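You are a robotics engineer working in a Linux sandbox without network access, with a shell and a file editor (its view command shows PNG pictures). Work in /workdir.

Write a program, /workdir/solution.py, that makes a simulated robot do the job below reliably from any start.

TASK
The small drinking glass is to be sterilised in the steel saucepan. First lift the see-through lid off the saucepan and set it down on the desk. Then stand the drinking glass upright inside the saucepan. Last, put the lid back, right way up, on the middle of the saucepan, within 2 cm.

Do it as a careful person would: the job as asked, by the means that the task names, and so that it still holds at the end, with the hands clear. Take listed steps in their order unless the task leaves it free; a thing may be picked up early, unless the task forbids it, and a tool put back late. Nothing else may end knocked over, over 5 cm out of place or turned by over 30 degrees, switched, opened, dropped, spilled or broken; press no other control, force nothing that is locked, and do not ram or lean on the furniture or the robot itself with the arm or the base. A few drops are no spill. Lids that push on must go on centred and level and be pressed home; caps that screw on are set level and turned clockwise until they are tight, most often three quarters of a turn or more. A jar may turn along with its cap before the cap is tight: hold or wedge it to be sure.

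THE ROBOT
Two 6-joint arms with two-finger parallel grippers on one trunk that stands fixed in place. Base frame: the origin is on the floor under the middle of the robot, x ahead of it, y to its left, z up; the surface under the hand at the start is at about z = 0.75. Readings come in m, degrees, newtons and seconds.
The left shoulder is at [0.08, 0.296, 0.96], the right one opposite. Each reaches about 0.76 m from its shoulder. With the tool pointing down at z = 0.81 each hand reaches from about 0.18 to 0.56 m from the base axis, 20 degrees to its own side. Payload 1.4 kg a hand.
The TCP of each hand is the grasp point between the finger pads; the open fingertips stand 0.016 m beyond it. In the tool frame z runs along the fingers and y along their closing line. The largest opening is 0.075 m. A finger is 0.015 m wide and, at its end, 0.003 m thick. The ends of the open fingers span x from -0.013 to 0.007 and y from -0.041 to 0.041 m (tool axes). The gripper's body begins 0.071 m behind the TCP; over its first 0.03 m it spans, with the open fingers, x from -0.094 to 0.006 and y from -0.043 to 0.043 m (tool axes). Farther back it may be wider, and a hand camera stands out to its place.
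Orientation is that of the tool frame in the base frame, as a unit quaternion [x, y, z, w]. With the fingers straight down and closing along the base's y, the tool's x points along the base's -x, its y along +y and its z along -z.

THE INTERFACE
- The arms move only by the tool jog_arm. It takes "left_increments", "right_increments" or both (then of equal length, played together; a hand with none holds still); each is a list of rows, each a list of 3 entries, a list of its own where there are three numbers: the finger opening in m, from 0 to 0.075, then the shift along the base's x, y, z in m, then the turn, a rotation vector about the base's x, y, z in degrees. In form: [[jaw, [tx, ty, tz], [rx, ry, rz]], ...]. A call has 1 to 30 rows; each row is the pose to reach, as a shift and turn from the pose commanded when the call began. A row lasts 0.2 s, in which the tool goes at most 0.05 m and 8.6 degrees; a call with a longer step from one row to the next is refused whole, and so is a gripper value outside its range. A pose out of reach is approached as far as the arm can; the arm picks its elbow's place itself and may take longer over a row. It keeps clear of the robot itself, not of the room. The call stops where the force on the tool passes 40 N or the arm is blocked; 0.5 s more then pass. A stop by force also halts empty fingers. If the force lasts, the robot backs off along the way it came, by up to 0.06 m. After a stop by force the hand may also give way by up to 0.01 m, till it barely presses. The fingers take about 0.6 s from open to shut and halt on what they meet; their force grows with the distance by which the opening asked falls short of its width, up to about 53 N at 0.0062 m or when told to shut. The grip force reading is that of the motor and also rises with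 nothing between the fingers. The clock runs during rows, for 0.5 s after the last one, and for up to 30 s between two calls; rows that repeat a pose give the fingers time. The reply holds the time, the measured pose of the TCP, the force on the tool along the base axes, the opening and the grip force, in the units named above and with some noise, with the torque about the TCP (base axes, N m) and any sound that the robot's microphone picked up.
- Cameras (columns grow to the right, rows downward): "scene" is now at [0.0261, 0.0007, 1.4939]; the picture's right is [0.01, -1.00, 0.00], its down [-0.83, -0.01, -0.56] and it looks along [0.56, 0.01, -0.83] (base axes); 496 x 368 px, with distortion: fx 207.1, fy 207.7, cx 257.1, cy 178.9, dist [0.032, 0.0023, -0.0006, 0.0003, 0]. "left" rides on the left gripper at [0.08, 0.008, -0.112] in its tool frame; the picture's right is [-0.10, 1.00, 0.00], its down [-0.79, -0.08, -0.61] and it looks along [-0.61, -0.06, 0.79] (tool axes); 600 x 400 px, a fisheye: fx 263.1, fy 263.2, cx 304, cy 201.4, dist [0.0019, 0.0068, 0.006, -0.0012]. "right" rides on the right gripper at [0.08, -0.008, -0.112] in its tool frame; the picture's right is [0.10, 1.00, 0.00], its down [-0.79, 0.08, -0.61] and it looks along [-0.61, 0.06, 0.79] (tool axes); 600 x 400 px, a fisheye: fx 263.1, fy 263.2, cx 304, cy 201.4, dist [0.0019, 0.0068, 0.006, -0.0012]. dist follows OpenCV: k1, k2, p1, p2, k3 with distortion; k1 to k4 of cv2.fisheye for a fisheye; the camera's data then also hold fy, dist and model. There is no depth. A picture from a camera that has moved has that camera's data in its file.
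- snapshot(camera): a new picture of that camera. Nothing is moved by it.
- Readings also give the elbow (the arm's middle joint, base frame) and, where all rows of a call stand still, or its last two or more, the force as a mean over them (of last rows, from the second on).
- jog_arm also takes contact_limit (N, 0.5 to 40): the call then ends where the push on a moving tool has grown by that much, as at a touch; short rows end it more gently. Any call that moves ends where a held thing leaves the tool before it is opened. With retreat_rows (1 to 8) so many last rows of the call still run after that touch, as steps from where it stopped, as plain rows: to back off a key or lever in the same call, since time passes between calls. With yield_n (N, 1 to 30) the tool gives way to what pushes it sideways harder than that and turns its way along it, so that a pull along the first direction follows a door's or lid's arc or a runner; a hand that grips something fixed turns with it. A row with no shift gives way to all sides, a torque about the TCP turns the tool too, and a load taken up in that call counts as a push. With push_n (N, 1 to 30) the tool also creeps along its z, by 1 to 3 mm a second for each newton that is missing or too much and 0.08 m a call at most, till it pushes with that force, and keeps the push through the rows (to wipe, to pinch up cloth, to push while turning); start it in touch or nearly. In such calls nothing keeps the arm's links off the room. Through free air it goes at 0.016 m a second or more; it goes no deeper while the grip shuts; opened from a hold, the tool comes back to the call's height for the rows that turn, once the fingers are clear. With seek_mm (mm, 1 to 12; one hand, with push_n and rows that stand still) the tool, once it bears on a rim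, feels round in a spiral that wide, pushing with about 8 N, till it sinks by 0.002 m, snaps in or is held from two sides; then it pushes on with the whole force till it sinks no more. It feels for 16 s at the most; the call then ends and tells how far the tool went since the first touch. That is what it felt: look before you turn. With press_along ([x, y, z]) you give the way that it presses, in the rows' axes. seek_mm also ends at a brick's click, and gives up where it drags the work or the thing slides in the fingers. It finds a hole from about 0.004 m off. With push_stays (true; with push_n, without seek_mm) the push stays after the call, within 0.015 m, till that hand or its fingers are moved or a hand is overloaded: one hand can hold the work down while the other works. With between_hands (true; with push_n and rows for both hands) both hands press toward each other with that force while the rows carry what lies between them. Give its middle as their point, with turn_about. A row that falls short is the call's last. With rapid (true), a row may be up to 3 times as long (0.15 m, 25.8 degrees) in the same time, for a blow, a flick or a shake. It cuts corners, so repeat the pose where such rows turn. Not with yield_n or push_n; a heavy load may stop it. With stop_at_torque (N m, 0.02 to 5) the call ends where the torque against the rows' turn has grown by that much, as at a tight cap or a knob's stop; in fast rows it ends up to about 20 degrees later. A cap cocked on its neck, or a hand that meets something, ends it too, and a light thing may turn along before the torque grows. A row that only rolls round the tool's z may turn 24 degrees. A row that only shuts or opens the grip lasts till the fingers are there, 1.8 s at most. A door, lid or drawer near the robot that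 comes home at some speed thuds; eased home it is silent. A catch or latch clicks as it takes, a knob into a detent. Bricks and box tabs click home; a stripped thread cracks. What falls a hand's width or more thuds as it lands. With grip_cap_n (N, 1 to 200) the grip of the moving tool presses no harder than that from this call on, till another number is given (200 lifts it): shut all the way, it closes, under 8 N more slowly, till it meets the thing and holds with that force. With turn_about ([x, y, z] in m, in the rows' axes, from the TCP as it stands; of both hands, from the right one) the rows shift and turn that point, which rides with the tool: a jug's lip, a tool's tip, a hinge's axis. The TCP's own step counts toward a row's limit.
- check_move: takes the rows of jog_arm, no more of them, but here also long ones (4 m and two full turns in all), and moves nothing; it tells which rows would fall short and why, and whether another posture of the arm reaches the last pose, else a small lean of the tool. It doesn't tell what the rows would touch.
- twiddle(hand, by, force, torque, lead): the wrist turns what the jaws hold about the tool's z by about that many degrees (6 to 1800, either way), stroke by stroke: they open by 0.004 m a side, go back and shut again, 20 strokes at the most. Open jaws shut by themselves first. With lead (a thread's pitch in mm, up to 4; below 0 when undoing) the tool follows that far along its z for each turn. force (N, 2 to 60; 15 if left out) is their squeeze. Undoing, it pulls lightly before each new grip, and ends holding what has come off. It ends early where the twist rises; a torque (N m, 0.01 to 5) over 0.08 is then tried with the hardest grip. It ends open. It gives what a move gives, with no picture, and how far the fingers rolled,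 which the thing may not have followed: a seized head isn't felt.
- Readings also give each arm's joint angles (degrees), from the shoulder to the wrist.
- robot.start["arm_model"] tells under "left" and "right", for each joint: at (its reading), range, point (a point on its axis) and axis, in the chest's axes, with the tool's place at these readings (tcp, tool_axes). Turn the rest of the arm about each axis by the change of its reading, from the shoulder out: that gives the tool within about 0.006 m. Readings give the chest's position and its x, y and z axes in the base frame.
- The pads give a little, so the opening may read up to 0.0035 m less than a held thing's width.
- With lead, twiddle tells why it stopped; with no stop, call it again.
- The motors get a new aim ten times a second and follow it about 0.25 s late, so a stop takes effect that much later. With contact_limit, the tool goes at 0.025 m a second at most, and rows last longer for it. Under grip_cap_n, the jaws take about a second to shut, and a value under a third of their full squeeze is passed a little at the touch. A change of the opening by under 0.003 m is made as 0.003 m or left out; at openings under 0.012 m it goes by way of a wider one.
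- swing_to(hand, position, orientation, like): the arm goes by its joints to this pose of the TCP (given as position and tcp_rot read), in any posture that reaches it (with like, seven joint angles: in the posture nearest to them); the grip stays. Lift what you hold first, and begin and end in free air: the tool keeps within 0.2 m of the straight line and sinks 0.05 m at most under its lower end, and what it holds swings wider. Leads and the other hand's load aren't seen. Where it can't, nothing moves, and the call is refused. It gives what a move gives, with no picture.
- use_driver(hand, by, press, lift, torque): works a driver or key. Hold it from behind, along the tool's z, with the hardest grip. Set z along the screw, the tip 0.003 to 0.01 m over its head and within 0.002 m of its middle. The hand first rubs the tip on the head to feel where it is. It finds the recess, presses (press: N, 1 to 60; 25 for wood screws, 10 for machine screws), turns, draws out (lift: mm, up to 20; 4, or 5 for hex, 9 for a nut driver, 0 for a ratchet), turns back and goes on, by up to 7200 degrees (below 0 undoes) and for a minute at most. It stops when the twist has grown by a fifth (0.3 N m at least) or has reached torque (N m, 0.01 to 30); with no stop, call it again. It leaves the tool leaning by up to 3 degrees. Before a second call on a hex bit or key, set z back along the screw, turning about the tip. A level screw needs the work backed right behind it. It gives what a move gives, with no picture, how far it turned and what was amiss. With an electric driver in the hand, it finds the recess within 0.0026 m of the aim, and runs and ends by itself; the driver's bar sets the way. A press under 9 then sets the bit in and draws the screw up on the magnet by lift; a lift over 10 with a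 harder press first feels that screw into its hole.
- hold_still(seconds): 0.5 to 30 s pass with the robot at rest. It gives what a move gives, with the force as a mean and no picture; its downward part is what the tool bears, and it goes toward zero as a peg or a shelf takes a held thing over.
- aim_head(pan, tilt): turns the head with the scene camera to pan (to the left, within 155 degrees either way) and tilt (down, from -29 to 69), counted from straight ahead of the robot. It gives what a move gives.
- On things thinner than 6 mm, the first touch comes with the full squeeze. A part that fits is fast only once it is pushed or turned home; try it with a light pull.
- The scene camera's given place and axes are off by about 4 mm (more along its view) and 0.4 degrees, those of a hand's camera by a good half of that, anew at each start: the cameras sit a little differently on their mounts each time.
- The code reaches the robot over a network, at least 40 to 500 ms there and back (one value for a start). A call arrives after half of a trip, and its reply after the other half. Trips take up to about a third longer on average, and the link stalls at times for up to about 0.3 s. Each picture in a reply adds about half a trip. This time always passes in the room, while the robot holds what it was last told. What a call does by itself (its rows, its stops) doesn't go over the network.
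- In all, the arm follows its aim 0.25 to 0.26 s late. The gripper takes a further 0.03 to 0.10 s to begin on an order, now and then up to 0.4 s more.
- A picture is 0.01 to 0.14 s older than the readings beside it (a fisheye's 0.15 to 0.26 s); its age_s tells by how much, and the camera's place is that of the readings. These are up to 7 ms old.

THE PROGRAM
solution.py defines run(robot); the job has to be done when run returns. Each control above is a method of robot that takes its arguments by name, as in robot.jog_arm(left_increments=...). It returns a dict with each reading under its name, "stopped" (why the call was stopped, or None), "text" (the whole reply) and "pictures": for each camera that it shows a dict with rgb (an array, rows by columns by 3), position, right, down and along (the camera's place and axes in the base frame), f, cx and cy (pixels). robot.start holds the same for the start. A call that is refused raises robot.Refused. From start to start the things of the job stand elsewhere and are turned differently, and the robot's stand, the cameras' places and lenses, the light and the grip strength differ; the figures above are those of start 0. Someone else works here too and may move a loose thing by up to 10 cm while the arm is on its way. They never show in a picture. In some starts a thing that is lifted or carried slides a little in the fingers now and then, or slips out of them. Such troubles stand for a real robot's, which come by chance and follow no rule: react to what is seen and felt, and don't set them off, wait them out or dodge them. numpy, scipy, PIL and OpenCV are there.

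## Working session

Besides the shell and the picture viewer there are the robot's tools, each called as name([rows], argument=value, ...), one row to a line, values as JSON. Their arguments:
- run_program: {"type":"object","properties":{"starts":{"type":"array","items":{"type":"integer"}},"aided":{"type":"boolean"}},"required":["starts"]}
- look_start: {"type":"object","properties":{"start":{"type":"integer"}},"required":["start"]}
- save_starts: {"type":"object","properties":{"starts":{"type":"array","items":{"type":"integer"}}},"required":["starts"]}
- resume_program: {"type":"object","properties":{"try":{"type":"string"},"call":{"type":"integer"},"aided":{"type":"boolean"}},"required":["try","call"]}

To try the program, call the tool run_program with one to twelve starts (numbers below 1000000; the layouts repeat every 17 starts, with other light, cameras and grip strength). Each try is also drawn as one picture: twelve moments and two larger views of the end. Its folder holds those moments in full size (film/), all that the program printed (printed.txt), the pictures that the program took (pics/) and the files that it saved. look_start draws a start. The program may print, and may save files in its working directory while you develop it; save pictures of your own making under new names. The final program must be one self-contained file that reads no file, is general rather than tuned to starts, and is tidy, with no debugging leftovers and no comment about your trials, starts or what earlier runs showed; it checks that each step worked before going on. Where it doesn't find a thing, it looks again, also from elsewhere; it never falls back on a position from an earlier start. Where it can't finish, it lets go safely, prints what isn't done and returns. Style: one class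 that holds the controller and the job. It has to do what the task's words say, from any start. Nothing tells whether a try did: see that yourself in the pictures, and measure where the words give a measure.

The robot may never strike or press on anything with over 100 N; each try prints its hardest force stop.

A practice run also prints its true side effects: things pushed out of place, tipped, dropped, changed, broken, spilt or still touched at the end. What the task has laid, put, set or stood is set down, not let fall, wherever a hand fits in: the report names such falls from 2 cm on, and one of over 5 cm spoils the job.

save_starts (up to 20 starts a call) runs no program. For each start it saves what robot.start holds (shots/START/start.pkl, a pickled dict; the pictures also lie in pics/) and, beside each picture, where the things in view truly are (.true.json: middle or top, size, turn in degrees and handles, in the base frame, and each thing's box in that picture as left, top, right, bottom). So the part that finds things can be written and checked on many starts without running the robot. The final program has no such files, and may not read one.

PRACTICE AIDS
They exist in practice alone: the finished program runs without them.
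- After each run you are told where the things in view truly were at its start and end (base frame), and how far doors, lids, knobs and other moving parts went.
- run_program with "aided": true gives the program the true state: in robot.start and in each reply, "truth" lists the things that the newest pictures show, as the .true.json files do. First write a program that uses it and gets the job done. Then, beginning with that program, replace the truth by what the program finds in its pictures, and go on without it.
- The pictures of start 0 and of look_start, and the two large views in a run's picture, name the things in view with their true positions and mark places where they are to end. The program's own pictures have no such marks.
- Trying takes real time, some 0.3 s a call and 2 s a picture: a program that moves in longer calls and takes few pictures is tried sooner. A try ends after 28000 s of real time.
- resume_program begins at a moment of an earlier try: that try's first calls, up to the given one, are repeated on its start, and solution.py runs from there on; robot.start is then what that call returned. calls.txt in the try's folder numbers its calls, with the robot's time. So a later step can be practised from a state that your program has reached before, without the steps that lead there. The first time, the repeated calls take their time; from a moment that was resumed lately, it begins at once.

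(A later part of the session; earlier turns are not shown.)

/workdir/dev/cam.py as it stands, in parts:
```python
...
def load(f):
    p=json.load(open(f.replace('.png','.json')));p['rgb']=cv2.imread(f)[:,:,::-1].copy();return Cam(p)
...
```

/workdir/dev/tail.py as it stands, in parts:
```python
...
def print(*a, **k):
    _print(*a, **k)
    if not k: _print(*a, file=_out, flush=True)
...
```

View /workdir/dev/slips1002.png

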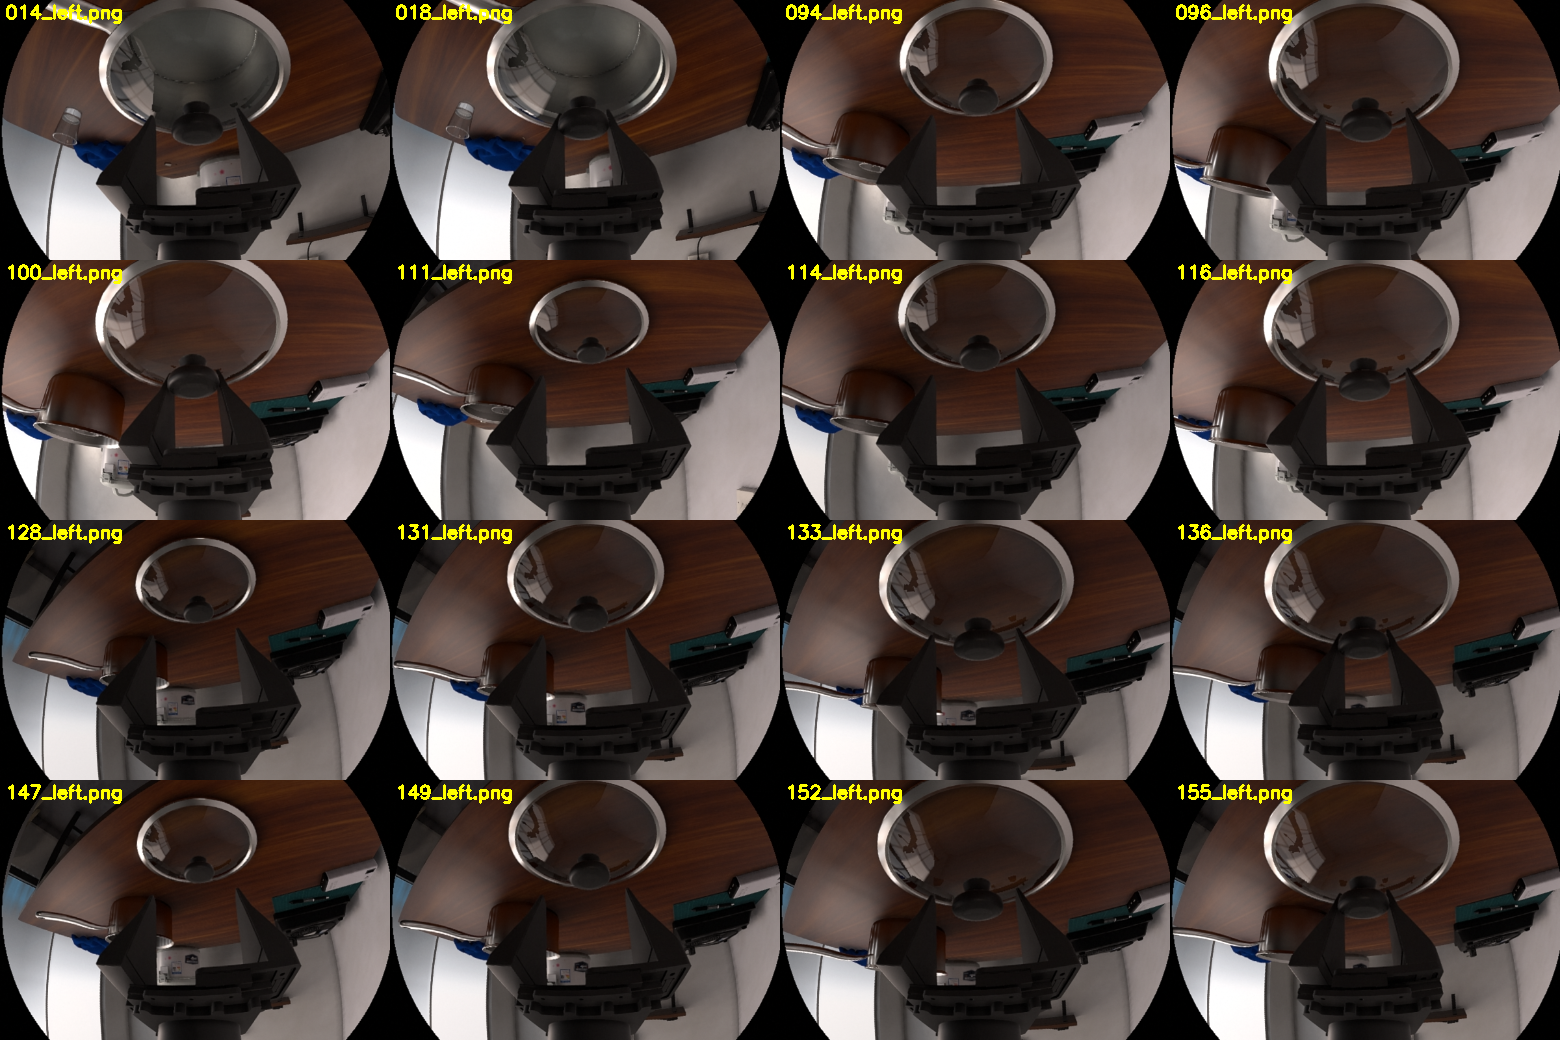

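run_program(starts=[2014,2015,2016,2017,2018,2019,2020,2021,2022,2023,2024,2025], aided=false)

```text
start 2014: the program ran to its end; ended at 238 s after 125 calls; force stops 0; side effects: none; picture: runs/024_start2014/film.png
truly, at the start (base frame, m): saucepan lid middle [0.535, 0.19, 0.865], turned 96.0 degrees; small glass middle [0.508, -0.112, 0.786], turned 144.0 degrees; saucepan top [0.535, 0.19, 0.755], turned 96.0 degrees; saucepan middle [0.526, 0.273, 0.799], turned 96.0 degrees
truly, at the end (base frame, m): saucepan lid middle [0.536, 0.19, 0.866], turned 124.0 degrees; repair desk top [0.672, 0.15, 0.75], turned -90.0 degrees; small glass middle [0.554, 0.186, 0.791], turned 168.0 degrees; saucepan top [0.535, 0.19, 0.755], turned 96.0 degrees; saucepan middle [0.526, 0.273, 0.799], turned 96.0 degrees
truly, parts that move: lid latch turns from 0 (shut) to 60 (open) degrees: -0 at the start, -0 to -0 on the way, -0 at the end; cook lever slides from 0 (shut) to 12 (open) mm: -0 at the start, -0 to -0 on the way, -0 at the end
Setback: the lid is 8 cm from where it was seen.
Setback: the lid has left the fingers.
Done: the glass stands in the saucepan and the lid is back on.

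start 2015: the program ran to its end; ended at 235 s after 117 calls; force stops 0; side effects: none; picture: runs/024_start2015/film.png
truly, at the start (base frame, m): saucepan lid middle [0.484, 0.005, 0.865], turned -90.0 degrees; repair desk top [0.672, 0.05, 0.75], turned -90.0 degrees; small glass middle [0.299, -0.098, 0.786], turned -68.0 degrees; saucepan top [0.484, 0.005, 0.755], turned -90.0 degrees; saucepan middle [0.484, -0.078, 0.799], turned -90.0 degrees
truly, at the end (base frame, m): saucepan lid middle [0.484, 0.004, 0.866], turned -78.0 degrees; repair desk top [0.672, 0.05, 0.75], turned -90.0 degrees; small glass middle [0.487, 0.003, 0.791], turned -39.0 degrees; saucepan top [0.484, 0.005, 0.755], turned -90.0 degrees; saucepan middle [0.484, -0.078, 0.799], turned -90.0 degrees
truly, parts that move: lid latch turns from 0 (shut) to 60 (open) degrees: -0 at the start, -0 to -0 on the way, -0 at the end; power bank button slides from 0 (shut) to 1 (open) mm: -0 at the start, -0 to -0 on the way, -0 at the end
Setback: the lid has left the fingers.
Done: the glass stands in the saucepan and the lid is back on.

start 2016: the program ran to its end; ended at 206 s after 98 calls; force stops 0; side effects: none; picture: runs/024_start2016/film.png
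truly, at the start (base frame, m): saucepan lid middle [0.604, -0.087, 0.865], turned 103.0 degrees; repair desk top [0.672, 0.05, 0.75], turned -90.0 degrees; small glass middle [0.328, -0.09, 0.786], turned -104.0 degrees; saucepan top [0.604, -0.087, 0.755], turned 103.0 degrees; saucepan middle [0.585, -0.006, 0.799], turned 103.0 degrees
truly, at the end (base frame, m): saucepan lid middle [0.604, -0.088, 0.865], turned 103.0 degrees; repair desk top [0.672, 0.05, 0.75], turned -90.0 degrees; small glass middle [0.623, -0.079, 0.791], turned -122.0 degrees; saucepan top [0.604, -0.087, 0.755], turned 103.0 degrees; saucepan middle [0.585, -0.006, 0.799], turned 103.0 degrees
truly, parts that move: lid latch turns from 0 (shut) to 60 (open) degrees: -0 at the start, -0 to -0 on the way, -0 at the end; rice cooker lid turns from 0 (shut) to 93 (open) degrees: -0 at the start, -0 to -0 on the way, -0 at the end; cook lever slides from 0 (shut) to 12 (open) mm: -0 at the start, -0 to -0 on the way, -0 at the end
Done: the glass stands in the saucepan and the lid is back on.

start 2017: the program ran to its end; ended at 279 s after 118 calls; force stops 0; side effects: none; picture: runs/024_start2017/film.png
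truly, at the start (base frame, m): saucepan lid middle [0.669, 0.02, 0.865], turned 138.0 degrees; repair desk top [0.722, 0.05, 0.75], turned -90.0 degrees; small glass middle [0.359, -0.164, 0.786], turned -148.0 degrees; saucepan middle [0.608, 0.076, 0.799], turned 138.0 degrees
truly, at the end (base frame, m): saucepan lid middle [0.67, 0.018, 0.865], turned 144.0 degrees; repair desk top [0.722, 0.05, 0.75], turned -90.0 degrees; small glass middle [0.672, 0.015, 0.791], turned -105.0 degrees; saucepan middle [0.608, 0.075, 0.799], turned 137.0 degrees
truly, parts that move: lid latch turns from 0 (shut) to 60 (open) degrees: -0 at the start, -0 to -0 on the way, -0 at the end; cook lever slides from 0 (shut) to 12 (open) mm: -0 at the start, -0 to -0 on the way, -0 at the end; rice cooker lid turns from 0 (shut) to 93 (open) degrees: -0 at the start, -0 to -0 on the way, -0 at the end
Setback: the glass has left the fingers.
Done: the glass stands in the saucepan and the lid is back on.

start 2018: the program ran to its end; ended at 185 s after 99 calls; force stops 0; side effects: none; picture: runs/024_start2018/film.png
truly, at the start (base frame, m): saucepan lid middle [0.587, -0.06, 0.865], turned 80.0 degrees; repair desk top [0.672, 0.05, 0.75], turned -90.0 degrees; small glass middle [0.418, -0.169, 0.786], turned -145.0 degrees; saucepan top [0.587, -0.06, 0.755], turned 80.0 degrees; saucepan middle [0.601, 0.022, 0.799], turned 80.0 degrees
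truly, at the end (base frame, m): saucepan lid middle [0.587, -0.061, 0.865], turned 71.0 degrees; repair desk top [0.672, 0.05, 0.75], turned -90.0 degrees; small glass middle [0.603, -0.052, 0.791], turned -140.0 degrees; saucepan top [0.587, -0.06, 0.755], turned 80.0 degrees; saucepan middle [0.601, 0.022, 0.799], turned 80.0 degrees
truly, parts that move: lid latch turns from 0 (shut) to 60 (open) degrees: -0 at the start, -0 to -0 on the way, -0 at the end; rice cooker lid turns from 0 (shut) to 93 (open) degrees: -0 at the start, -0 to -0 on the way, -0 at the end; cook lever slides from 0 (shut) to 12 (open) mm: -0 at the start, -0 to -0 on the way, -0 at the end
Done: the glass stands in the saucepan and the lid is back on.

start 2019: the program ran to its end; ended at 201 s after 104 calls; force stops 0; side effects: none; picture: runs/024_start2019/film.png
truly, at the start (base frame, m): saucepan lid middle [0.608, 0.106, 0.865], turned -95.0 degrees; repair desk top [0.672, 0.15, 0.75], turned -90.0 degrees; small glass middle [0.384, -0.006, 0.786], turned 110.0 degrees; saucepan top [0.608, 0.106, 0.755], turned -95.0 degrees; saucepan middle [0.601, 0.023, 0.799], turned -95.0 degrees
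truly, at the end (base frame, m): saucepan lid middle [0.609, 0.106, 0.865], turned -94.0 degrees; repair desk top [0.672, 0.15, 0.75], turned -90.0 degrees; small glass middle [0.626, 0.101, 0.791], turned 134.0 degrees; saucepan top [0.608, 0.106, 0.755], turned -95.0 degrees; saucepan middle [0.601, 0.023, 0.799], turned -95.0 degrees
truly, parts that move: lid latch turns from 0 (shut) to 60 (open) degrees: -0 at the start, -0 to -0 on the way, -0 at the end; cook lever slides from 0 (shut) to 12 (open) mm: -0 at the start, -0 to -0 on the way, -0 at the end; rice cooker lid turns from 0 (shut) to 93 (open) degrees: -0 at the start, -0 to -0 on the way, -0 at the end
Done: the glass stands in the saucepan and the lid is back on.

start 2020: the program ran to its end; ended at 180 s after 96 calls; force stops 0; side effects: none; picture: runs/024_start2020/film.png
truly, at the start (base frame, m): saucepan lid middle [0.515, 0.215, 0.865], turned -40.0 degrees; small glass middle [0.406, -0.169, 0.786], turned 160.0 degrees; saucepan top [0.515, 0.215, 0.755], turned -40.0 degrees; saucepan middle [0.579, 0.161, 0.799], turned -40.0 degrees
truly, at the end (base frame, m): saucepan lid middle [0.516, 0.212, 0.866], turned -41.0 degrees; repair desk top [0.672, 0.15, 0.75], turned -90.0 degrees; small glass middle [0.534, 0.208, 0.791], turned -163.0 degrees; saucepan top [0.515, 0.214, 0.755], turned -40.0 degrees; saucepan middle [0.579, 0.16, 0.799], turned -40.0 degrees
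truly, parts that move: lid latch turns from 0 (shut) to 60 (open) degrees: -0 at the start, -0 to -0 on the way, -0 at the end
Done: the glass stands in the saucepan and the lid is back on.

start 2021: the program ran to its end; ended at 193 s after 99 calls; force stops 0; side effects: none; picture: runs/024_start2021/film.png
truly, at the start (base frame, m): saucepan lid middle [0.497, 0.11, 0.865], turned 154.0 degrees; small glass middle [0.44, -0.166, 0.786], turned 81.0 degrees; saucepan top [0.497, 0.11, 0.755], turned 154.0 degrees; saucepan middle [0.422, 0.147, 0.799], turned 154.0 degrees
truly, at the end (base frame, m): saucepan lid middle [0.497, 0.109, 0.865], turned 154.0 degrees; small glass middle [0.499, 0.101, 0.791], turned 105.0 degrees; saucepan top [0.497, 0.11, 0.755], turned 154.0 degrees; saucepan middle [0.422, 0.147, 0.799], turned 154.0 degrees; microfibre cloth middle [0.596, -0.33, 0.772], its own corners [[0.626, -0.242, 0.753], [0.708, -0.41, 0.757], [0.566, -0.411, 0.759], [0.538, -0.25, 0.753]], 38% lying open
truly, parts that move: lid latch turns from 0 (shut) to 60 (open) degrees: -0 at the start, -0 to -0 on the way, -0 at the end; cook lever slides from 0 (shut) to 12 (open) mm: -0 at the start, -0 to -0 on the way, -0 at the end; power bank button slides from 0 (shut) to 1 (open) mm: -0 at the start, -0 to -0 on the way, -0 at the end
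Done: the glass stands in the saucepan and the lid is back on.

start 2022: the program ran to its end; ended at 178 s after 97 calls; force stops 0; side effects: none; picture: runs/024_start2022/film.png
truly, at the start (base frame, m): saucepan lid middle [0.498, 0.04, 0.865], turned -172.0 degrees; small glass middle [0.453, -0.27, 0.786], turned -49.0 degrees; saucepan top [0.498, 0.04, 0.755], turned -172.0 degrees; saucepan middle [0.416, 0.028, 0.799], turned -172.0 degrees; power bank middle [0.566, 0.579, 0.762], turned -85.0 degrees
truly, at the end (base frame, m): saucepan lid middle [0.499, 0.039, 0.865], turned -170.0 degrees; repair desk top [0.672, 0.05, 0.75], turned -90.0 degrees; small glass middle [0.504, 0.044, 0.791], turned -14.0 degrees; saucepan top [0.498, 0.04, 0.755], turned -172.0 degrees; saucepan middle [0.416, 0.028, 0.799], turned -172.0 degrees
truly, parts that move: lid latch turns from 0 (shut) to 60 (open) degrees: -0 at the start, -0 to -0 on the way, -0 at the end; power bank button slides from 0 (shut) to 1 (open) mm: -0 at the start, -0 to -0 on the way, -0 at the end
Done: the glass stands in the saucepan and the lid is back on.

start 2023: the program ran to its end; ended at 192 s after 101 calls; force stops 0; side effects: none; picture: runs/024_start2023/film.png
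truly, at the start (base frame, m): saucepan lid middle [0.572, 0.131, 0.865], turned 38.0 degrees; repair desk top [0.672, 0.1, 0.75], turned -90.0 degrees; small glass middle [0.314, 0.006, 0.786], turned -21.0 degrees; saucepan top [0.572, 0.131, 0.755], turned 38.0 degrees; saucepan middle [0.638, 0.182, 0.799], turned 38.0 degrees
truly, at the end (base frame, m): saucepan lid middle [0.573, 0.13, 0.865], turned 35.0 degrees; repair desk top [0.672, 0.1, 0.75], turned -90.0 degrees; small glass middle [0.581, 0.124, 0.791], turned 10.0 degrees; saucepan top [0.572, 0.131, 0.755], turned 38.0 degrees; saucepan middle [0.638, 0.182, 0.799], turned 38.0 degrees
truly, parts that move: lid latch turns from 0 (shut) to 60 (open) degrees: -0 at the start, -0 to -0 on the way, -0 at the end; cook lever slides from 0 (shut) to 12 (open) mm: -0 at the start, -0 to -0 on the way, -0 at the end
Done: the glass stands in the saucepan and the lid is back on.

start 2024: the program ran to its end; ended at 177 s after 93 calls; force stops 0; side effects: none; picture: runs/024_start2024/film.png
truly, at the start (base frame, m): saucepan lid middle [0.512, 0.025, 0.865], turned -92.0 degrees; small glass middle [0.345, -0.14, 0.786], turned -126.0 degrees; saucepan top [0.512, 0.025, 0.755], turned -92.0 degrees; saucepan middle [0.509, -0.058, 0.799], turned -92.0 degrees
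truly, at the end (base frame, m): saucepan lid middle [0.514, 0.026, 0.866], turned -90.0 degrees; small glass middle [0.518, 0.024, 0.791], turned -101.0 degrees; saucepan top [0.513, 0.026, 0.755], turned -92.0 degrees; saucepan middle [0.509, -0.057, 0.799], turned -92.0 degrees; microfibre cloth middle [0.596, -0.38, 0.772], its own corners [[0.626, -0.292, 0.753], [0.708, -0.46, 0.757], [0.566, -0.46, 0.759], [0.538, -0.3, 0.753]], 38% lying open
truly, parts that move: lid latch turns from 0 (shut) to 60 (open) degrees: -0 at the start, -0 to -0 on the way, -0 at the end; cook lever slides from 0 (shut) to 12 (open) mm: -0 at the start, -0 to -0 on the way, -0 at the end
Done: the glass stands in the saucepan and the lid is back on.

start 2025: the program ran to its end; ended at 167 s after 94 calls; force stops 0; side effects: none; picture: runs/024_start2025/film.png
truly, at the start (base frame, m): saucepan lid middle [0.41, 0.146, 0.865], turned 2.0 degrees; repair desk top [0.622, 0.1, 0.75], turned -90.0 degrees; small glass middle [0.407, -0.082, 0.786], turned 46.0 degrees; saucepan top [0.41, 0.146, 0.755], turned 2.0 degrees; saucepan middle [0.493, 0.15, 0.799], turned 2.0 degrees
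truly, at the end (base frame, m): saucepan lid middle [0.412, 0.146, 0.866], turned 4.0 degrees; repair desk top [0.622, 0.1, 0.75], turned -90.0 degrees; small glass middle [0.42, 0.142, 0.791], turned 71.0 degrees; saucepan top [0.41, 0.146, 0.755], turned 2.0 degrees; saucepan middle [0.493, 0.15, 0.799], turned 2.0 degrees; microfibre cloth middle [0.596, -0.38, 0.772], its own corners [[0.626, -0.292, 0.753], [0.708, -0.46, 0.757], [0.566, -0.461, 0.759], [0.538, -0.3, 0.753]], 38% lying open
truly, parts that move: lid latch turns from 0 (shut) to 60 (open) degrees: -0 at the start, -0 to -0 on the way, -0 at the end
Done: the glass stands in the saucepan and the lid is back on.
```

View /workdir/runs/024_start2017/film.png

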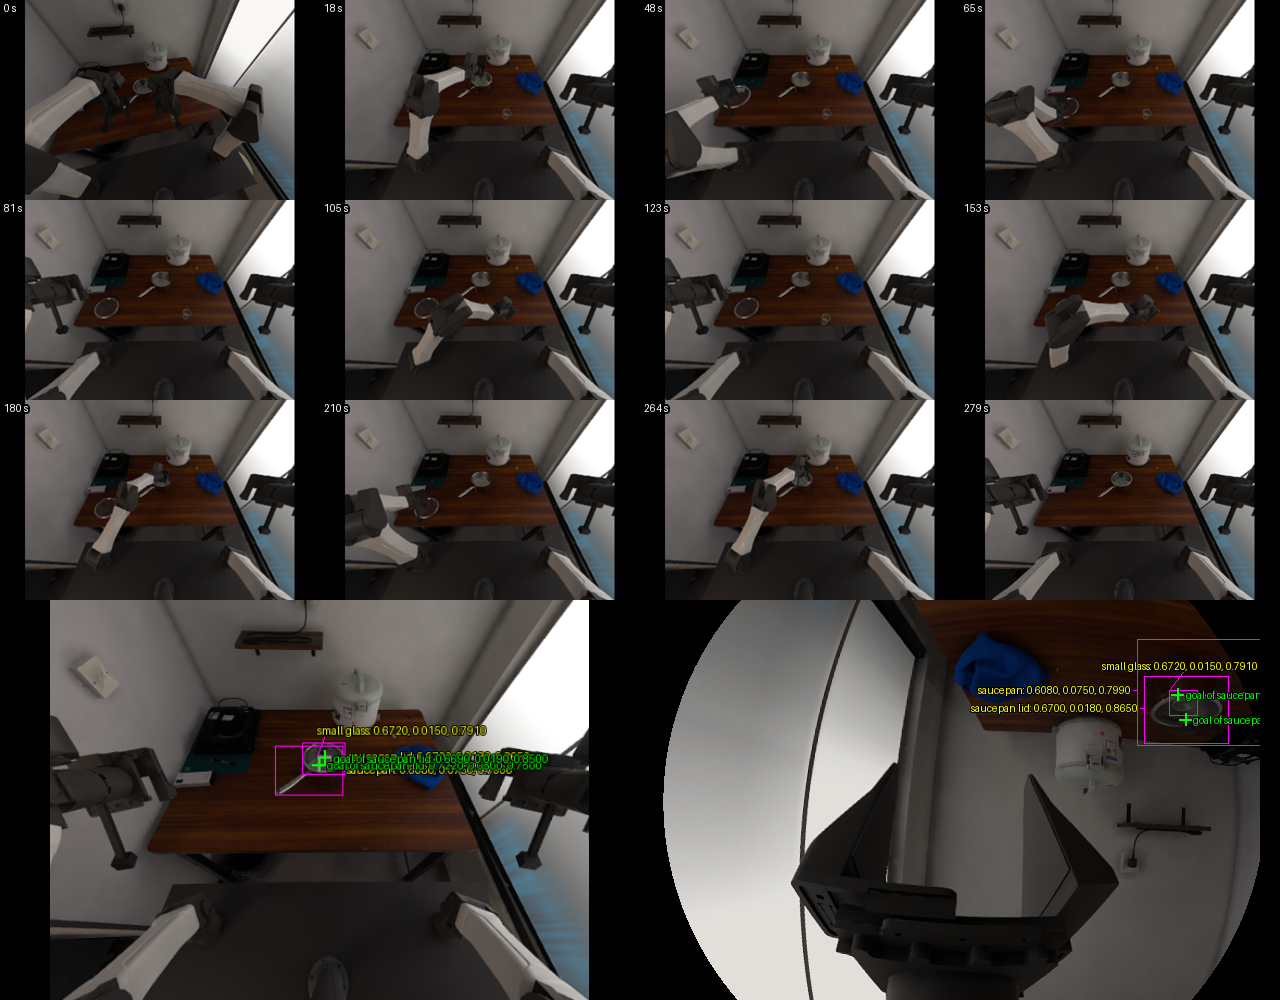

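```bash
cd /workdir && python3 - <<'E'
import cv2, numpy as np, glob, os
rows=[]
for run in ('023_start1001','024_start2014','024_start2015','024_start2017'):
    ps=sorted(glob.glob(f'runs/{run}/pics/*_scene.png'))[1:]
    tiles=[]
    for p in ps:
        im=cv2.imread(p)[80:290,100:400]; im=cv2.resize(im,(270,189))
        cv2.putText(im,run[9:]+' '+os.path.basename(p)[:3],(4,16),0,0.5,(0,255,255),2); tiles.append(im)
    while len(tiles)<6: tiles.append(np.zeros_like(tiles[0]))
    rows.append(np.hstack(tiles[:6])); print(run,len(ps))
cv2.imwrite('dev/order.png',np.vstack(rows))
E
cmp solution.py dev/core.py && cmp solution.py runs/024_start2025/solution.py && echo same
```

```text
023_start1001 5
024_start2014 6
024_start2015 5
024_start2017 5
same
```

View /workdir/dev/order.png

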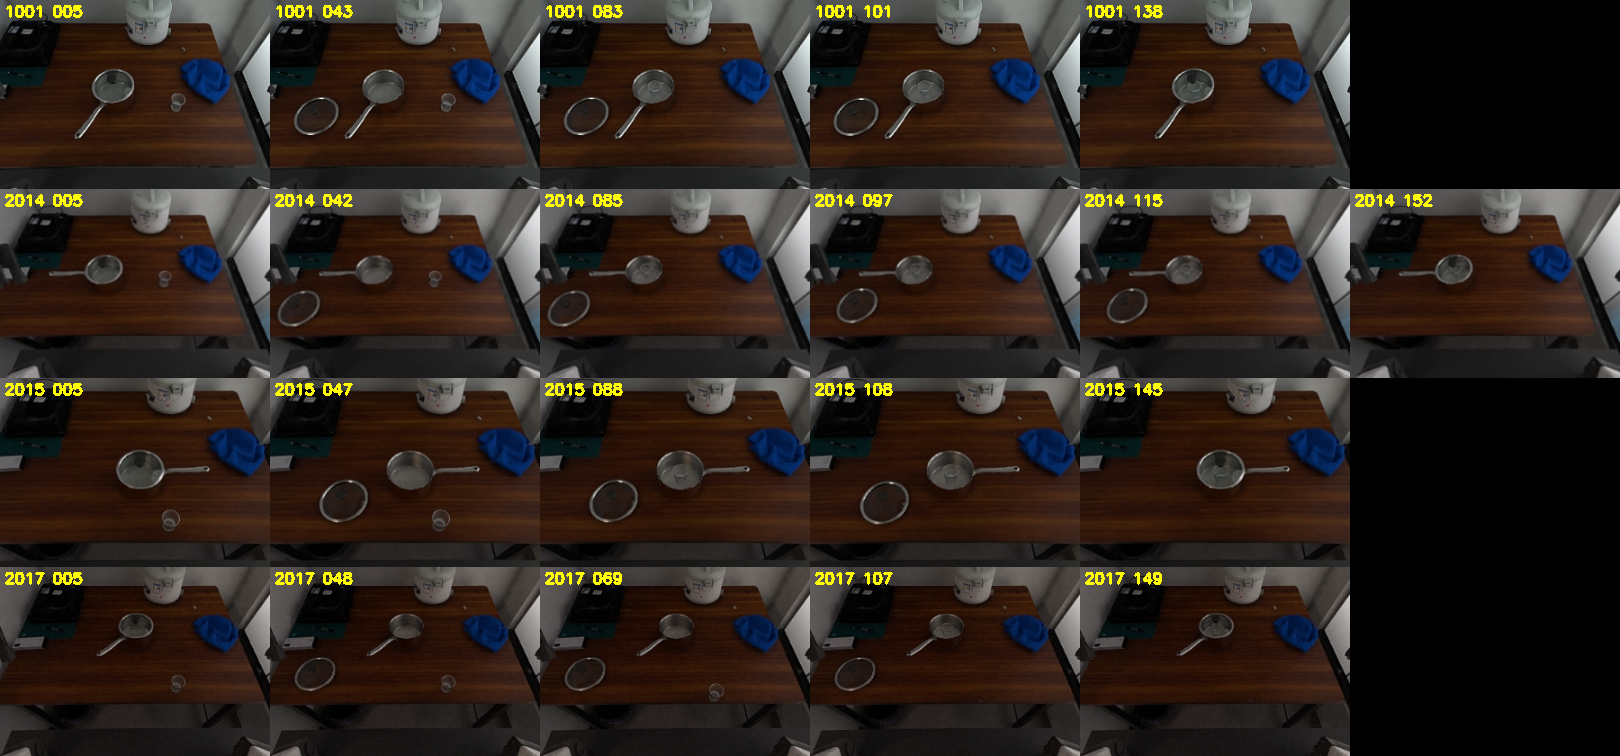

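```bash
cd /workdir && sed -n 36,62p runs/024_start2017/calls.txt | tr '\n' ';'; echo; ls runs/024_start2017/pics/*.png | xargs -n1 basename | tr '\n' ' '; python3 - <<'E'
import cv2, numpy as np, glob, os, json
d='runs/024_start2017/pics/'
names=sorted(os.path.basename(p) for p in glob.glob(d+'*_left.png'))
names=[n for n in names if 48<=int(n[:3])<=90]
tiles=[]
for n in names[:8]:
    j=json.load(open(d+n[:-4]+'.json')); print(n, np.round(j['position'],3))
    im=cv2.imread(d+n); im=np.clip(im.astype(float)*1.6,0,255).astype(np.uint8); im=cv2.resize(im,(390,260)); cv2.putText(im,n,(5,18),0,0.6,(0,255,255),2); tiles.append(im)
while len(tiles)%4: tiles.append(np.zeros_like(tiles[0]))
cv2.imwrite('dev/slips2017.png',np.vstack([np.hstack(tiles[i:i+4]) for i in range(0,len(tiles),4)]))
E
```

```text
36 82.9 s snapshot;37 92.2 s jog_arm;38 93.8 s jog_arm;39 94.2 s snapshot;40 97.8 s jog_arm;41 98.3 s snapshot;42 101.7 s jog_arm;43 104.7 s jog_arm;44 107.4 s jog_arm;45 107.9 s snapshot;46 110.8 s jog_arm;47 114.2 s jog_arm;48 116.8 s jog_arm;49 123.0 s jog_arm;50 124.4 s aim_head;51 125.0 s snapshot;52 134.0 s jog_arm;53 135.6 s jog_arm;54 136.1 s snapshot;55 139.7 s jog_arm;56 140.1 s snapshot;57 143.6 s jog_arm;58 146.6 s jog_arm;59 149.4 s jog_arm;60 149.8 s snapshot;61 152.7 s jog_arm;62 155.1 s jog_arm;
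000_left.png 000_right.png 000_scene.png 005_scene.png 008_left.png 010_left.png 020_left.png 029_left.png 048_scene.png 052_left.png 055_left.png 060_left.png 069_scene.png 073_left.png 075_left.png 080_left.png 086_left.png 088_left.png 090_left.png 093_left.png 102_left.png 107_scene.png 110_left.png 113_left.png 115_left.png 118_left.png 123_left.png 129_left.png 136_left.png 145_left.png 149_scene.png 052_left.png [0.271 0.002 0.935]
055_left.png [ 0.279 -0.03   0.865]
060_left.png [ 0.286 -0.046  0.847]
073_left.png [0.237 0.019 0.934]
075_left.png [ 0.245 -0.015  0.865]
080_left.png [ 0.252 -0.031  0.849]
086_left.png [0.497 0.113 0.966]
088_left.png [0.52  0.094 0.939]
```

View /workdir/dev/slips2017.png

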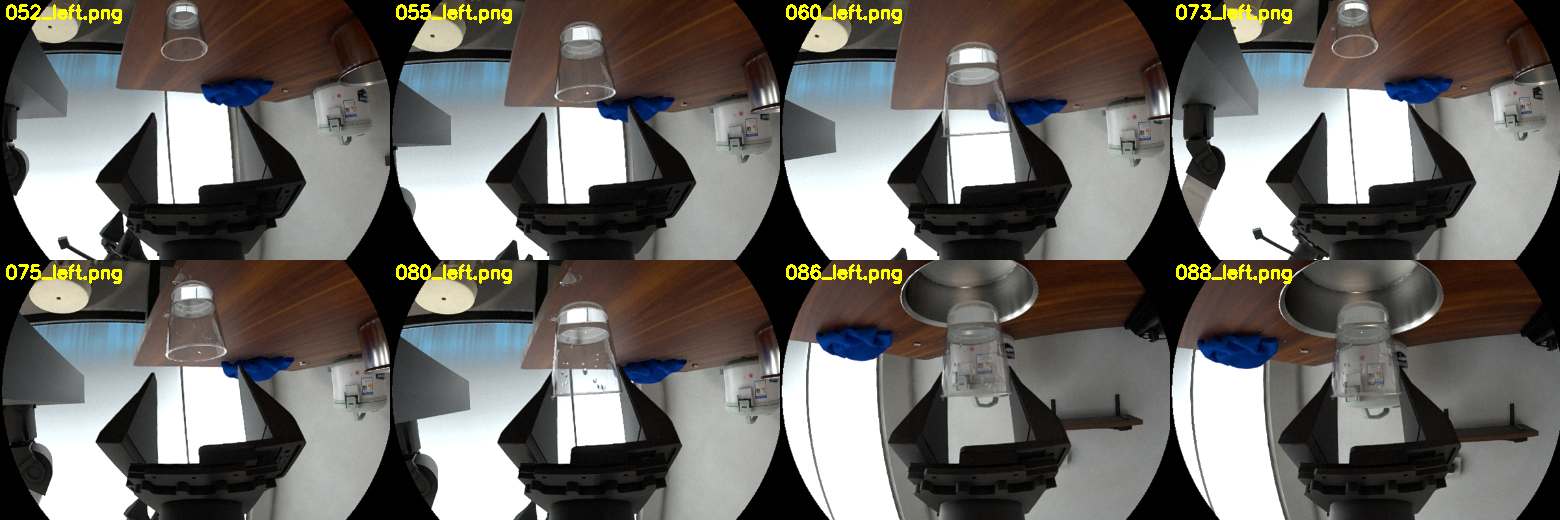

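run_program(starts=[31337,48271,70001,123456,250013,314159,402653,555555,618033,777001,864209,999983], aided=false)

```text
start 31337: the program ran to its end; ended at 185 s after 100 calls; force stops 0; side effects: none; picture: runs/025_start31337/film.png
truly, at the start (base frame, m): saucepan lid middle [0.547, 0.162, 0.865], turned 1.0 degrees; repair desk top [0.722, 0.1, 0.75], turned -90.0 degrees; small glass middle [0.389, -0.078, 0.786], turned 69.0 degrees; saucepan top [0.547, 0.162, 0.755], turned 1.0 degrees; saucepan middle [0.63, 0.163, 0.799], turned 1.0 degrees
truly, at the end (base frame, m): saucepan lid middle [0.548, 0.162, 0.866], turned 10.0 degrees; repair desk top [0.722, 0.1, 0.75], turned -90.0 degrees; small glass middle [0.553, 0.16, 0.791], turned 111.0 degrees; saucepan top [0.547, 0.162, 0.755], turned 1.0 degrees; saucepan middle [0.63, 0.163, 0.799], turned 1.0 degrees
truly, parts that move: pen button slides from 0 (shut) to 5 (open) mm: -0 at the start, -0 to -0 on the way, -0 at the end
Done: the glass stands in the saucepan and the lid is back on.

start 48271: the program ran to its end; ended at 177 s after 95 calls; force stops 0; side effects: none; picture: runs/025_start48271/film.png
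truly, at the start (base frame, m): saucepan lid middle [0.535, 0.19, 0.865], turned 96.0 degrees; small glass middle [0.508, -0.112, 0.786], turned 144.0 degrees; saucepan top [0.535, 0.19, 0.755], turned 96.0 degrees; saucepan middle [0.526, 0.273, 0.799], turned 96.0 degrees
truly, at the end (base frame, m): saucepan lid middle [0.536, 0.189, 0.866], turned 96.0 degrees; repair desk top [0.672, 0.15, 0.75], turned -90.0 degrees; small glass middle [0.554, 0.187, 0.791], turned 174.0 degrees; saucepan top [0.535, 0.19, 0.755], turned 96.0 degrees; saucepan middle [0.526, 0.273, 0.799], turned 96.0 degrees
truly, parts that move: lid latch turns from 0 (shut) to 60 (open) degrees: -0 at the start, -0 to -0 on the way, -0 at the end; cook lever slides from 0 (shut) to 12 (open) mm: -0 at the start, -0 to -0 on the way, -0 at the end; pen button slides from 0 (shut) to 5 (open) mm: -0 at the start, -0 to -0 on the way, -0 at the end
Done: the glass stands in the saucepan and the lid is back on.

start 70001: the program ran to its end; ended at 208 s after 95 calls; force stops 0; side effects: none; picture: runs/025_start70001/film.png
truly, at the start (base frame, m): saucepan lid middle [0.587, -0.06, 0.865], turned 80.0 degrees; repair desk top [0.672, 0.05, 0.75], turned -90.0 degrees; small glass middle [0.418, -0.169, 0.786], turned -145.0 degrees; saucepan top [0.587, -0.06, 0.755], turned 80.0 degrees; saucepan middle [0.601, 0.022, 0.799], turned 80.0 degrees
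truly, at the end (base frame, m): saucepan lid middle [0.588, -0.061, 0.866], turned 75.0 degrees; repair desk top [0.672, 0.05, 0.75], turned -90.0 degrees; small glass middle [0.608, -0.051, 0.791], turned -141.0 degrees; saucepan top [0.587, -0.06, 0.755], turned 81.0 degrees; saucepan middle [0.601, 0.022, 0.799], turned 81.0 degrees
truly, parts that move: lid latch turns from 0 (shut) to 60 (open) degrees: -0 at the start, -0 to -0 on the way, -0 at the end; rice cooker lid turns from 0 (shut) to 93 (open) degrees: -0 at the start, -0 to -0 on the way, -0 at the end; cook lever slides from 0 (shut) to 12 (open) mm: -0 at the start, -0 to -0 on the way, -0 at the end
Done: the glass stands in the saucepan and the lid is back on.

start 123456: the program ran to its end; ended at 185 s after 94 calls; force stops 0; side effects: none; picture: runs/025_start123456/film.png
truly, at the start (base frame, m): saucepan lid middle [0.41, 0.146, 0.865], turned 2.0 degrees; repair desk top [0.622, 0.1, 0.75], turned -90.0 degrees; small glass middle [0.407, -0.082, 0.786], turned 46.0 degrees; saucepan top [0.41, 0.146, 0.755], turned 2.0 degrees; saucepan middle [0.493, 0.15, 0.799], turned 2.0 degrees
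truly, at the end (base frame, m): saucepan lid middle [0.411, 0.147, 0.866], turned 2.0 degrees; repair desk top [0.622, 0.1, 0.75], turned -90.0 degrees; small glass middle [0.417, 0.142, 0.791], turned 75.0 degrees; saucepan top [0.41, 0.146, 0.755], turned 2.0 degrees; saucepan middle [0.493, 0.15, 0.799], turned 2.0 degrees; microfibre cloth middle [0.596, -0.38, 0.772], its own corners [[0.626, -0.292, 0.753], [0.708, -0.46, 0.757], [0.566, -0.461, 0.759], [0.538, -0.3, 0.753]], 38% lying open
truly, parts that move: lid latch turns from 0 (shut) to 60 (open) degrees: -0 at the start, -0 to -0 on the way, -0 at the end
Done: the glass stands in the saucepan and the lid is back on.

start 250013: the program ran to its end; ended at 240 s after 117 calls; force stops 0; side effects: none; picture: runs/025_start250013/film.png
truly, at the start (base frame, m): saucepan lid middle [0.669, 0.02, 0.865], turned 137.0 degrees; repair desk top [0.722, 0.05, 0.75], turned -90.0 degrees; small glass middle [0.359, -0.164, 0.786], turned -148.0 degrees; saucepan middle [0.608, 0.076, 0.799], turned 137.0 degrees
truly, at the end (base frame, m): saucepan lid middle [0.668, 0.02, 0.866], turned 160.0 degrees; repair desk top [0.722, 0.05, 0.75], turned -90.0 degrees; small glass middle [0.675, 0.018, 0.791], turned -117.0 degrees; saucepan top [0.669, 0.02, 0.755], turned 137.0 degrees; saucepan middle [0.608, 0.076, 0.799], turned 137.0 degrees
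truly, parts that move: lid latch turns from 0 (shut) to 60 (open) degrees: -0 at the start, -0 to -0 on the way, -0 at the end; cook lever slides from 0 (shut) to 12 (open) mm: -0 at the start, -0 to -0 on the way, -0 at the end; rice cooker lid turns from 0 (shut) to 93 (open) degrees: -0 at the start, -0 to -0 on the way, -0 at the end
Setback: the glass has left the fingers.
Done: the glass stands in the saucepan and the lid is back on.

start 314159: the program ran to its end; ended at 199 s after 110 calls; force stops 0; side effects: none; picture: runs/025_start314159/film.png
truly, at the start (base frame, m): saucepan lid middle [0.498, 0.04, 0.865], turned -172.0 degrees; repair desk top [0.672, 0.05, 0.75], turned -90.0 degrees; small glass middle [0.453, -0.27, 0.786], turned -49.0 degrees; saucepan top [0.498, 0.04, 0.755], turned -172.0 degrees; saucepan middle [0.416, 0.028, 0.799], turned -172.0 degrees; power bank middle [0.566, 0.579, 0.762], turned -85.0 degrees
truly, at the end (base frame, m): saucepan lid middle [0.5, 0.04, 0.866], turned -171.0 degrees; repair desk top [0.672, 0.05, 0.75], turned -90.0 degrees; small glass middle [0.504, 0.045, 0.791], turned -15.0 degrees; saucepan top [0.498, 0.04, 0.755], turned -171.0 degrees; saucepan middle [0.416, 0.028, 0.799], turned -171.0 degrees
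truly, parts that move: lid latch turns from 0 (shut) to 60 (open) degrees: -0 at the start, -0 to -0 on the way, -0 at the end; power bank button slides from 0 (shut) to 1 (open) mm: -0 at the start, -0 to -0 on the way, -0 at the end
Setback: the lid is 5 cm from where it was seen.
Done: the glass stands in the saucepan and the lid is back on.

start 402653: the program ran to its end; ended at 213 s after 98 calls; force stops 0; side effects: none; picture: runs/025_start402653/film.png
truly, at the start (base frame, m): saucepan lid middle [0.535, 0.19, 0.865], turned 96.0 degrees; small glass middle [0.508, -0.112, 0.786], turned 144.0 degrees; saucepan top [0.535, 0.19, 0.755], turned 96.0 degrees; saucepan middle [0.526, 0.273, 0.799], turned 96.0 degrees
truly, at the end (base frame, m): saucepan lid middle [0.535, 0.188, 0.866], turned 97.0 degrees; repair desk top [0.672, 0.15, 0.75], turned -90.0 degrees; small glass middle [0.553, 0.184, 0.791], turned 173.0 degrees; saucepan top [0.535, 0.19, 0.755], turned 96.0 degrees; saucepan middle [0.526, 0.273, 0.799], turned 96.0 degrees
truly, parts that move: lid latch turns from 0 (shut) to 60 (open) degrees: -0 at the start, -0 to -0 on the way, -0 at the end; cook lever slides from 0 (shut) to 12 (open) mm: -0 at the start, -0 to -0 on the way, -0 at the end
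Done: the glass stands in the saucepan and the lid is back on.

start 555555: the program ran to its end; ended at 192 s after 95 calls; force stops 0; side effects: none; picture: runs/025_start555555/film.png
truly, at the start (base frame, m): saucepan lid middle [0.587, -0.06, 0.865], turned 80.0 degrees; repair desk top [0.672, 0.05, 0.75], turned -90.0 degrees; small glass middle [0.418, -0.169, 0.786], turned -145.0 degrees; saucepan top [0.587, -0.06, 0.755], turned 80.0 degrees; saucepan middle [0.601, 0.022, 0.799], turned 80.0 degrees
truly, at the end (base frame, m): saucepan lid middle [0.587, -0.061, 0.865], turned 73.0 degrees; repair desk top [0.672, 0.05, 0.75], turned -90.0 degrees; small glass middle [0.604, -0.051, 0.791], turned -140.0 degrees; saucepan top [0.587, -0.061, 0.755], turned 81.0 degrees; saucepan middle [0.601, 0.021, 0.799], turned 81.0 degrees
truly, parts that move: lid latch turns from 0 (shut) to 60 (open) degrees: -0 at the start, -0 to -0 on the way, -0 at the end; rice cooker lid turns from 0 (shut) to 93 (open) degrees: -0 at the start, -0 to -0 on the way, -0 at the end; cook lever slides from 0 (shut) to 12 (open) mm: -0 at the start, -0 to -0 on the way, -0 at the end
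Done: the glass stands in the saucepan and the lid is back on.

start 618033: the program ran to its end; ended at 195 s after 95 calls; force stops 0; side effects: none; picture: runs/025_start618033/film.png
truly, at the start (base frame, m): saucepan lid middle [0.497, 0.11, 0.865], turned 154.0 degrees; small glass middle [0.44, -0.166, 0.786], turned 81.0 degrees; saucepan top [0.497, 0.11, 0.755], turned 154.0 degrees; saucepan middle [0.422, 0.147, 0.799], turned 154.0 degrees
truly, at the end (base frame, m): saucepan lid middle [0.499, 0.112, 0.866], turned 155.0 degrees; small glass middle [0.508, 0.124, 0.791], turned 105.0 degrees; saucepan top [0.498, 0.111, 0.755], turned 154.0 degrees; saucepan middle [0.423, 0.147, 0.799], turned 154.0 degrees; microfibre cloth middle [0.596, -0.33, 0.772], its own corners [[0.626, -0.242, 0.753], [0.708, -0.41, 0.757], [0.566, -0.411, 0.759], [0.538, -0.25, 0.753]], 38% lying open
truly, parts that move: lid latch turns from 0 (shut) to 60 (open) degrees: -0 at the start, -0 to -0 on the way, -0 at the end; cook lever slides from 0 (shut) to 12 (open) mm: -0 at the start, -0 to -0 on the way, -0 at the end; power bank button slides from 0 (shut) to 1 (open) mm: -0 at the start, -0 to -0 on the way, -0 at the end
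Done: the glass stands in the saucepan and the lid is back on.

start 777001: the program ran to its end; ended at 175 s after 102 calls; force stops 0; side effects: none; picture: runs/025_start777001/film.png
truly, at the start (base frame, m): saucepan lid middle [0.498, 0.04, 0.865], turned -172.0 degrees; repair desk top [0.672, 0.05, 0.75], turned -90.0 degrees; small glass middle [0.453, -0.27, 0.786], turned -49.0 degrees; saucepan top [0.498, 0.04, 0.755], turned -172.0 degrees; saucepan middle [0.416, 0.028, 0.799], turned -172.0 degrees; power bank middle [0.566, 0.579, 0.762], turned -85.0 degrees
truly, at the end (base frame, m): saucepan lid middle [0.498, 0.039, 0.866], turned -168.0 degrees; repair desk top [0.672, 0.05, 0.75], turned -90.0 degrees; small glass middle [0.511, 0.05, 0.791], turned -14.0 degrees; saucepan top [0.498, 0.04, 0.755], turned -171.0 degrees; saucepan middle [0.416, 0.028, 0.799], turned -171.0 degrees
truly, parts that move: lid latch turns from 0 (shut) to 60 (open) degrees: -0 at the start, -0 to -0 on the way, -0 at the end; power bank button slides from 0 (shut) to 1 (open) mm: -0 at the start, -0 to -0 on the way, -0 at the end; cook lever slides from 0 (shut) to 12 (open) mm: -0 at the start, -0 to -0 on the way, -0 at the end
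Done: the glass stands in the saucepan and the lid is back on.

start 864209: the program ran to its end; ended at 180 s after 98 calls; force stops 0; side effects: none; picture: runs/025_start864209/film.png
truly, at the start (base frame, m): saucepan lid middle [0.515, 0.215, 0.865], turned -40.0 degrees; small glass middle [0.406, -0.169, 0.786], turned 160.0 degrees; saucepan top [0.515, 0.215, 0.755], turned -40.0 degrees; saucepan middle [0.579, 0.161, 0.799], turned -40.0 degrees
truly, at the end (base frame, m): saucepan lid middle [0.516, 0.214, 0.866], turned -40.0 degrees; repair desk top [0.672, 0.15, 0.75], turned -90.0 degrees; small glass middle [0.533, 0.211, 0.791], turned -158.0 degrees; saucepan top [0.515, 0.215, 0.755], turned -40.0 degrees; saucepan middle [0.579, 0.161, 0.799], turned -40.0 degrees
truly, parts that move: lid latch turns from 0 (shut) to 60 (open) degrees: -0 at the start, -0 to -0 on the way, -0 at the end
Done: the glass stands in the saucepan and the lid is back on.

start 999983: the program ran to its end; ended at 177 s after 97 calls; force stops 0; side effects: none; picture: runs/025_start999983/film.png
truly, at the start (base frame, m): saucepan lid middle [0.484, 0.005, 0.865], turned -90.0 degrees; repair desk top [0.672, 0.05, 0.75], turned -90.0 degrees; small glass middle [0.299, -0.098, 0.786], turned -68.0 degrees; saucepan top [0.484, 0.005, 0.755], turned -90.0 degrees; saucepan middle [0.484, -0.078, 0.799], turned -90.0 degrees
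truly, at the end (base frame, m): saucepan lid middle [0.484, 0.004, 0.866], turned -90.0 degrees; repair desk top [0.672, 0.05, 0.75], turned -90.0 degrees; small glass middle [0.49, 0.001, 0.791], turned -44.0 degrees; saucepan top [0.484, 0.005, 0.755], turned -90.0 degrees; saucepan middle [0.484, -0.078, 0.799], turned -90.0 degrees
truly, parts that move: lid latch turns from 0 (shut) to 60 (open) degrees: -0 at the start, -0 to -0 on the way, -0 at the end; power bank button slides from 0 (shut) to 1 (open) mm: -0 at the start, -0 to -0 on the way, -0 at the end
Done: the glass stands in the saucepan and the lid is back on.
```

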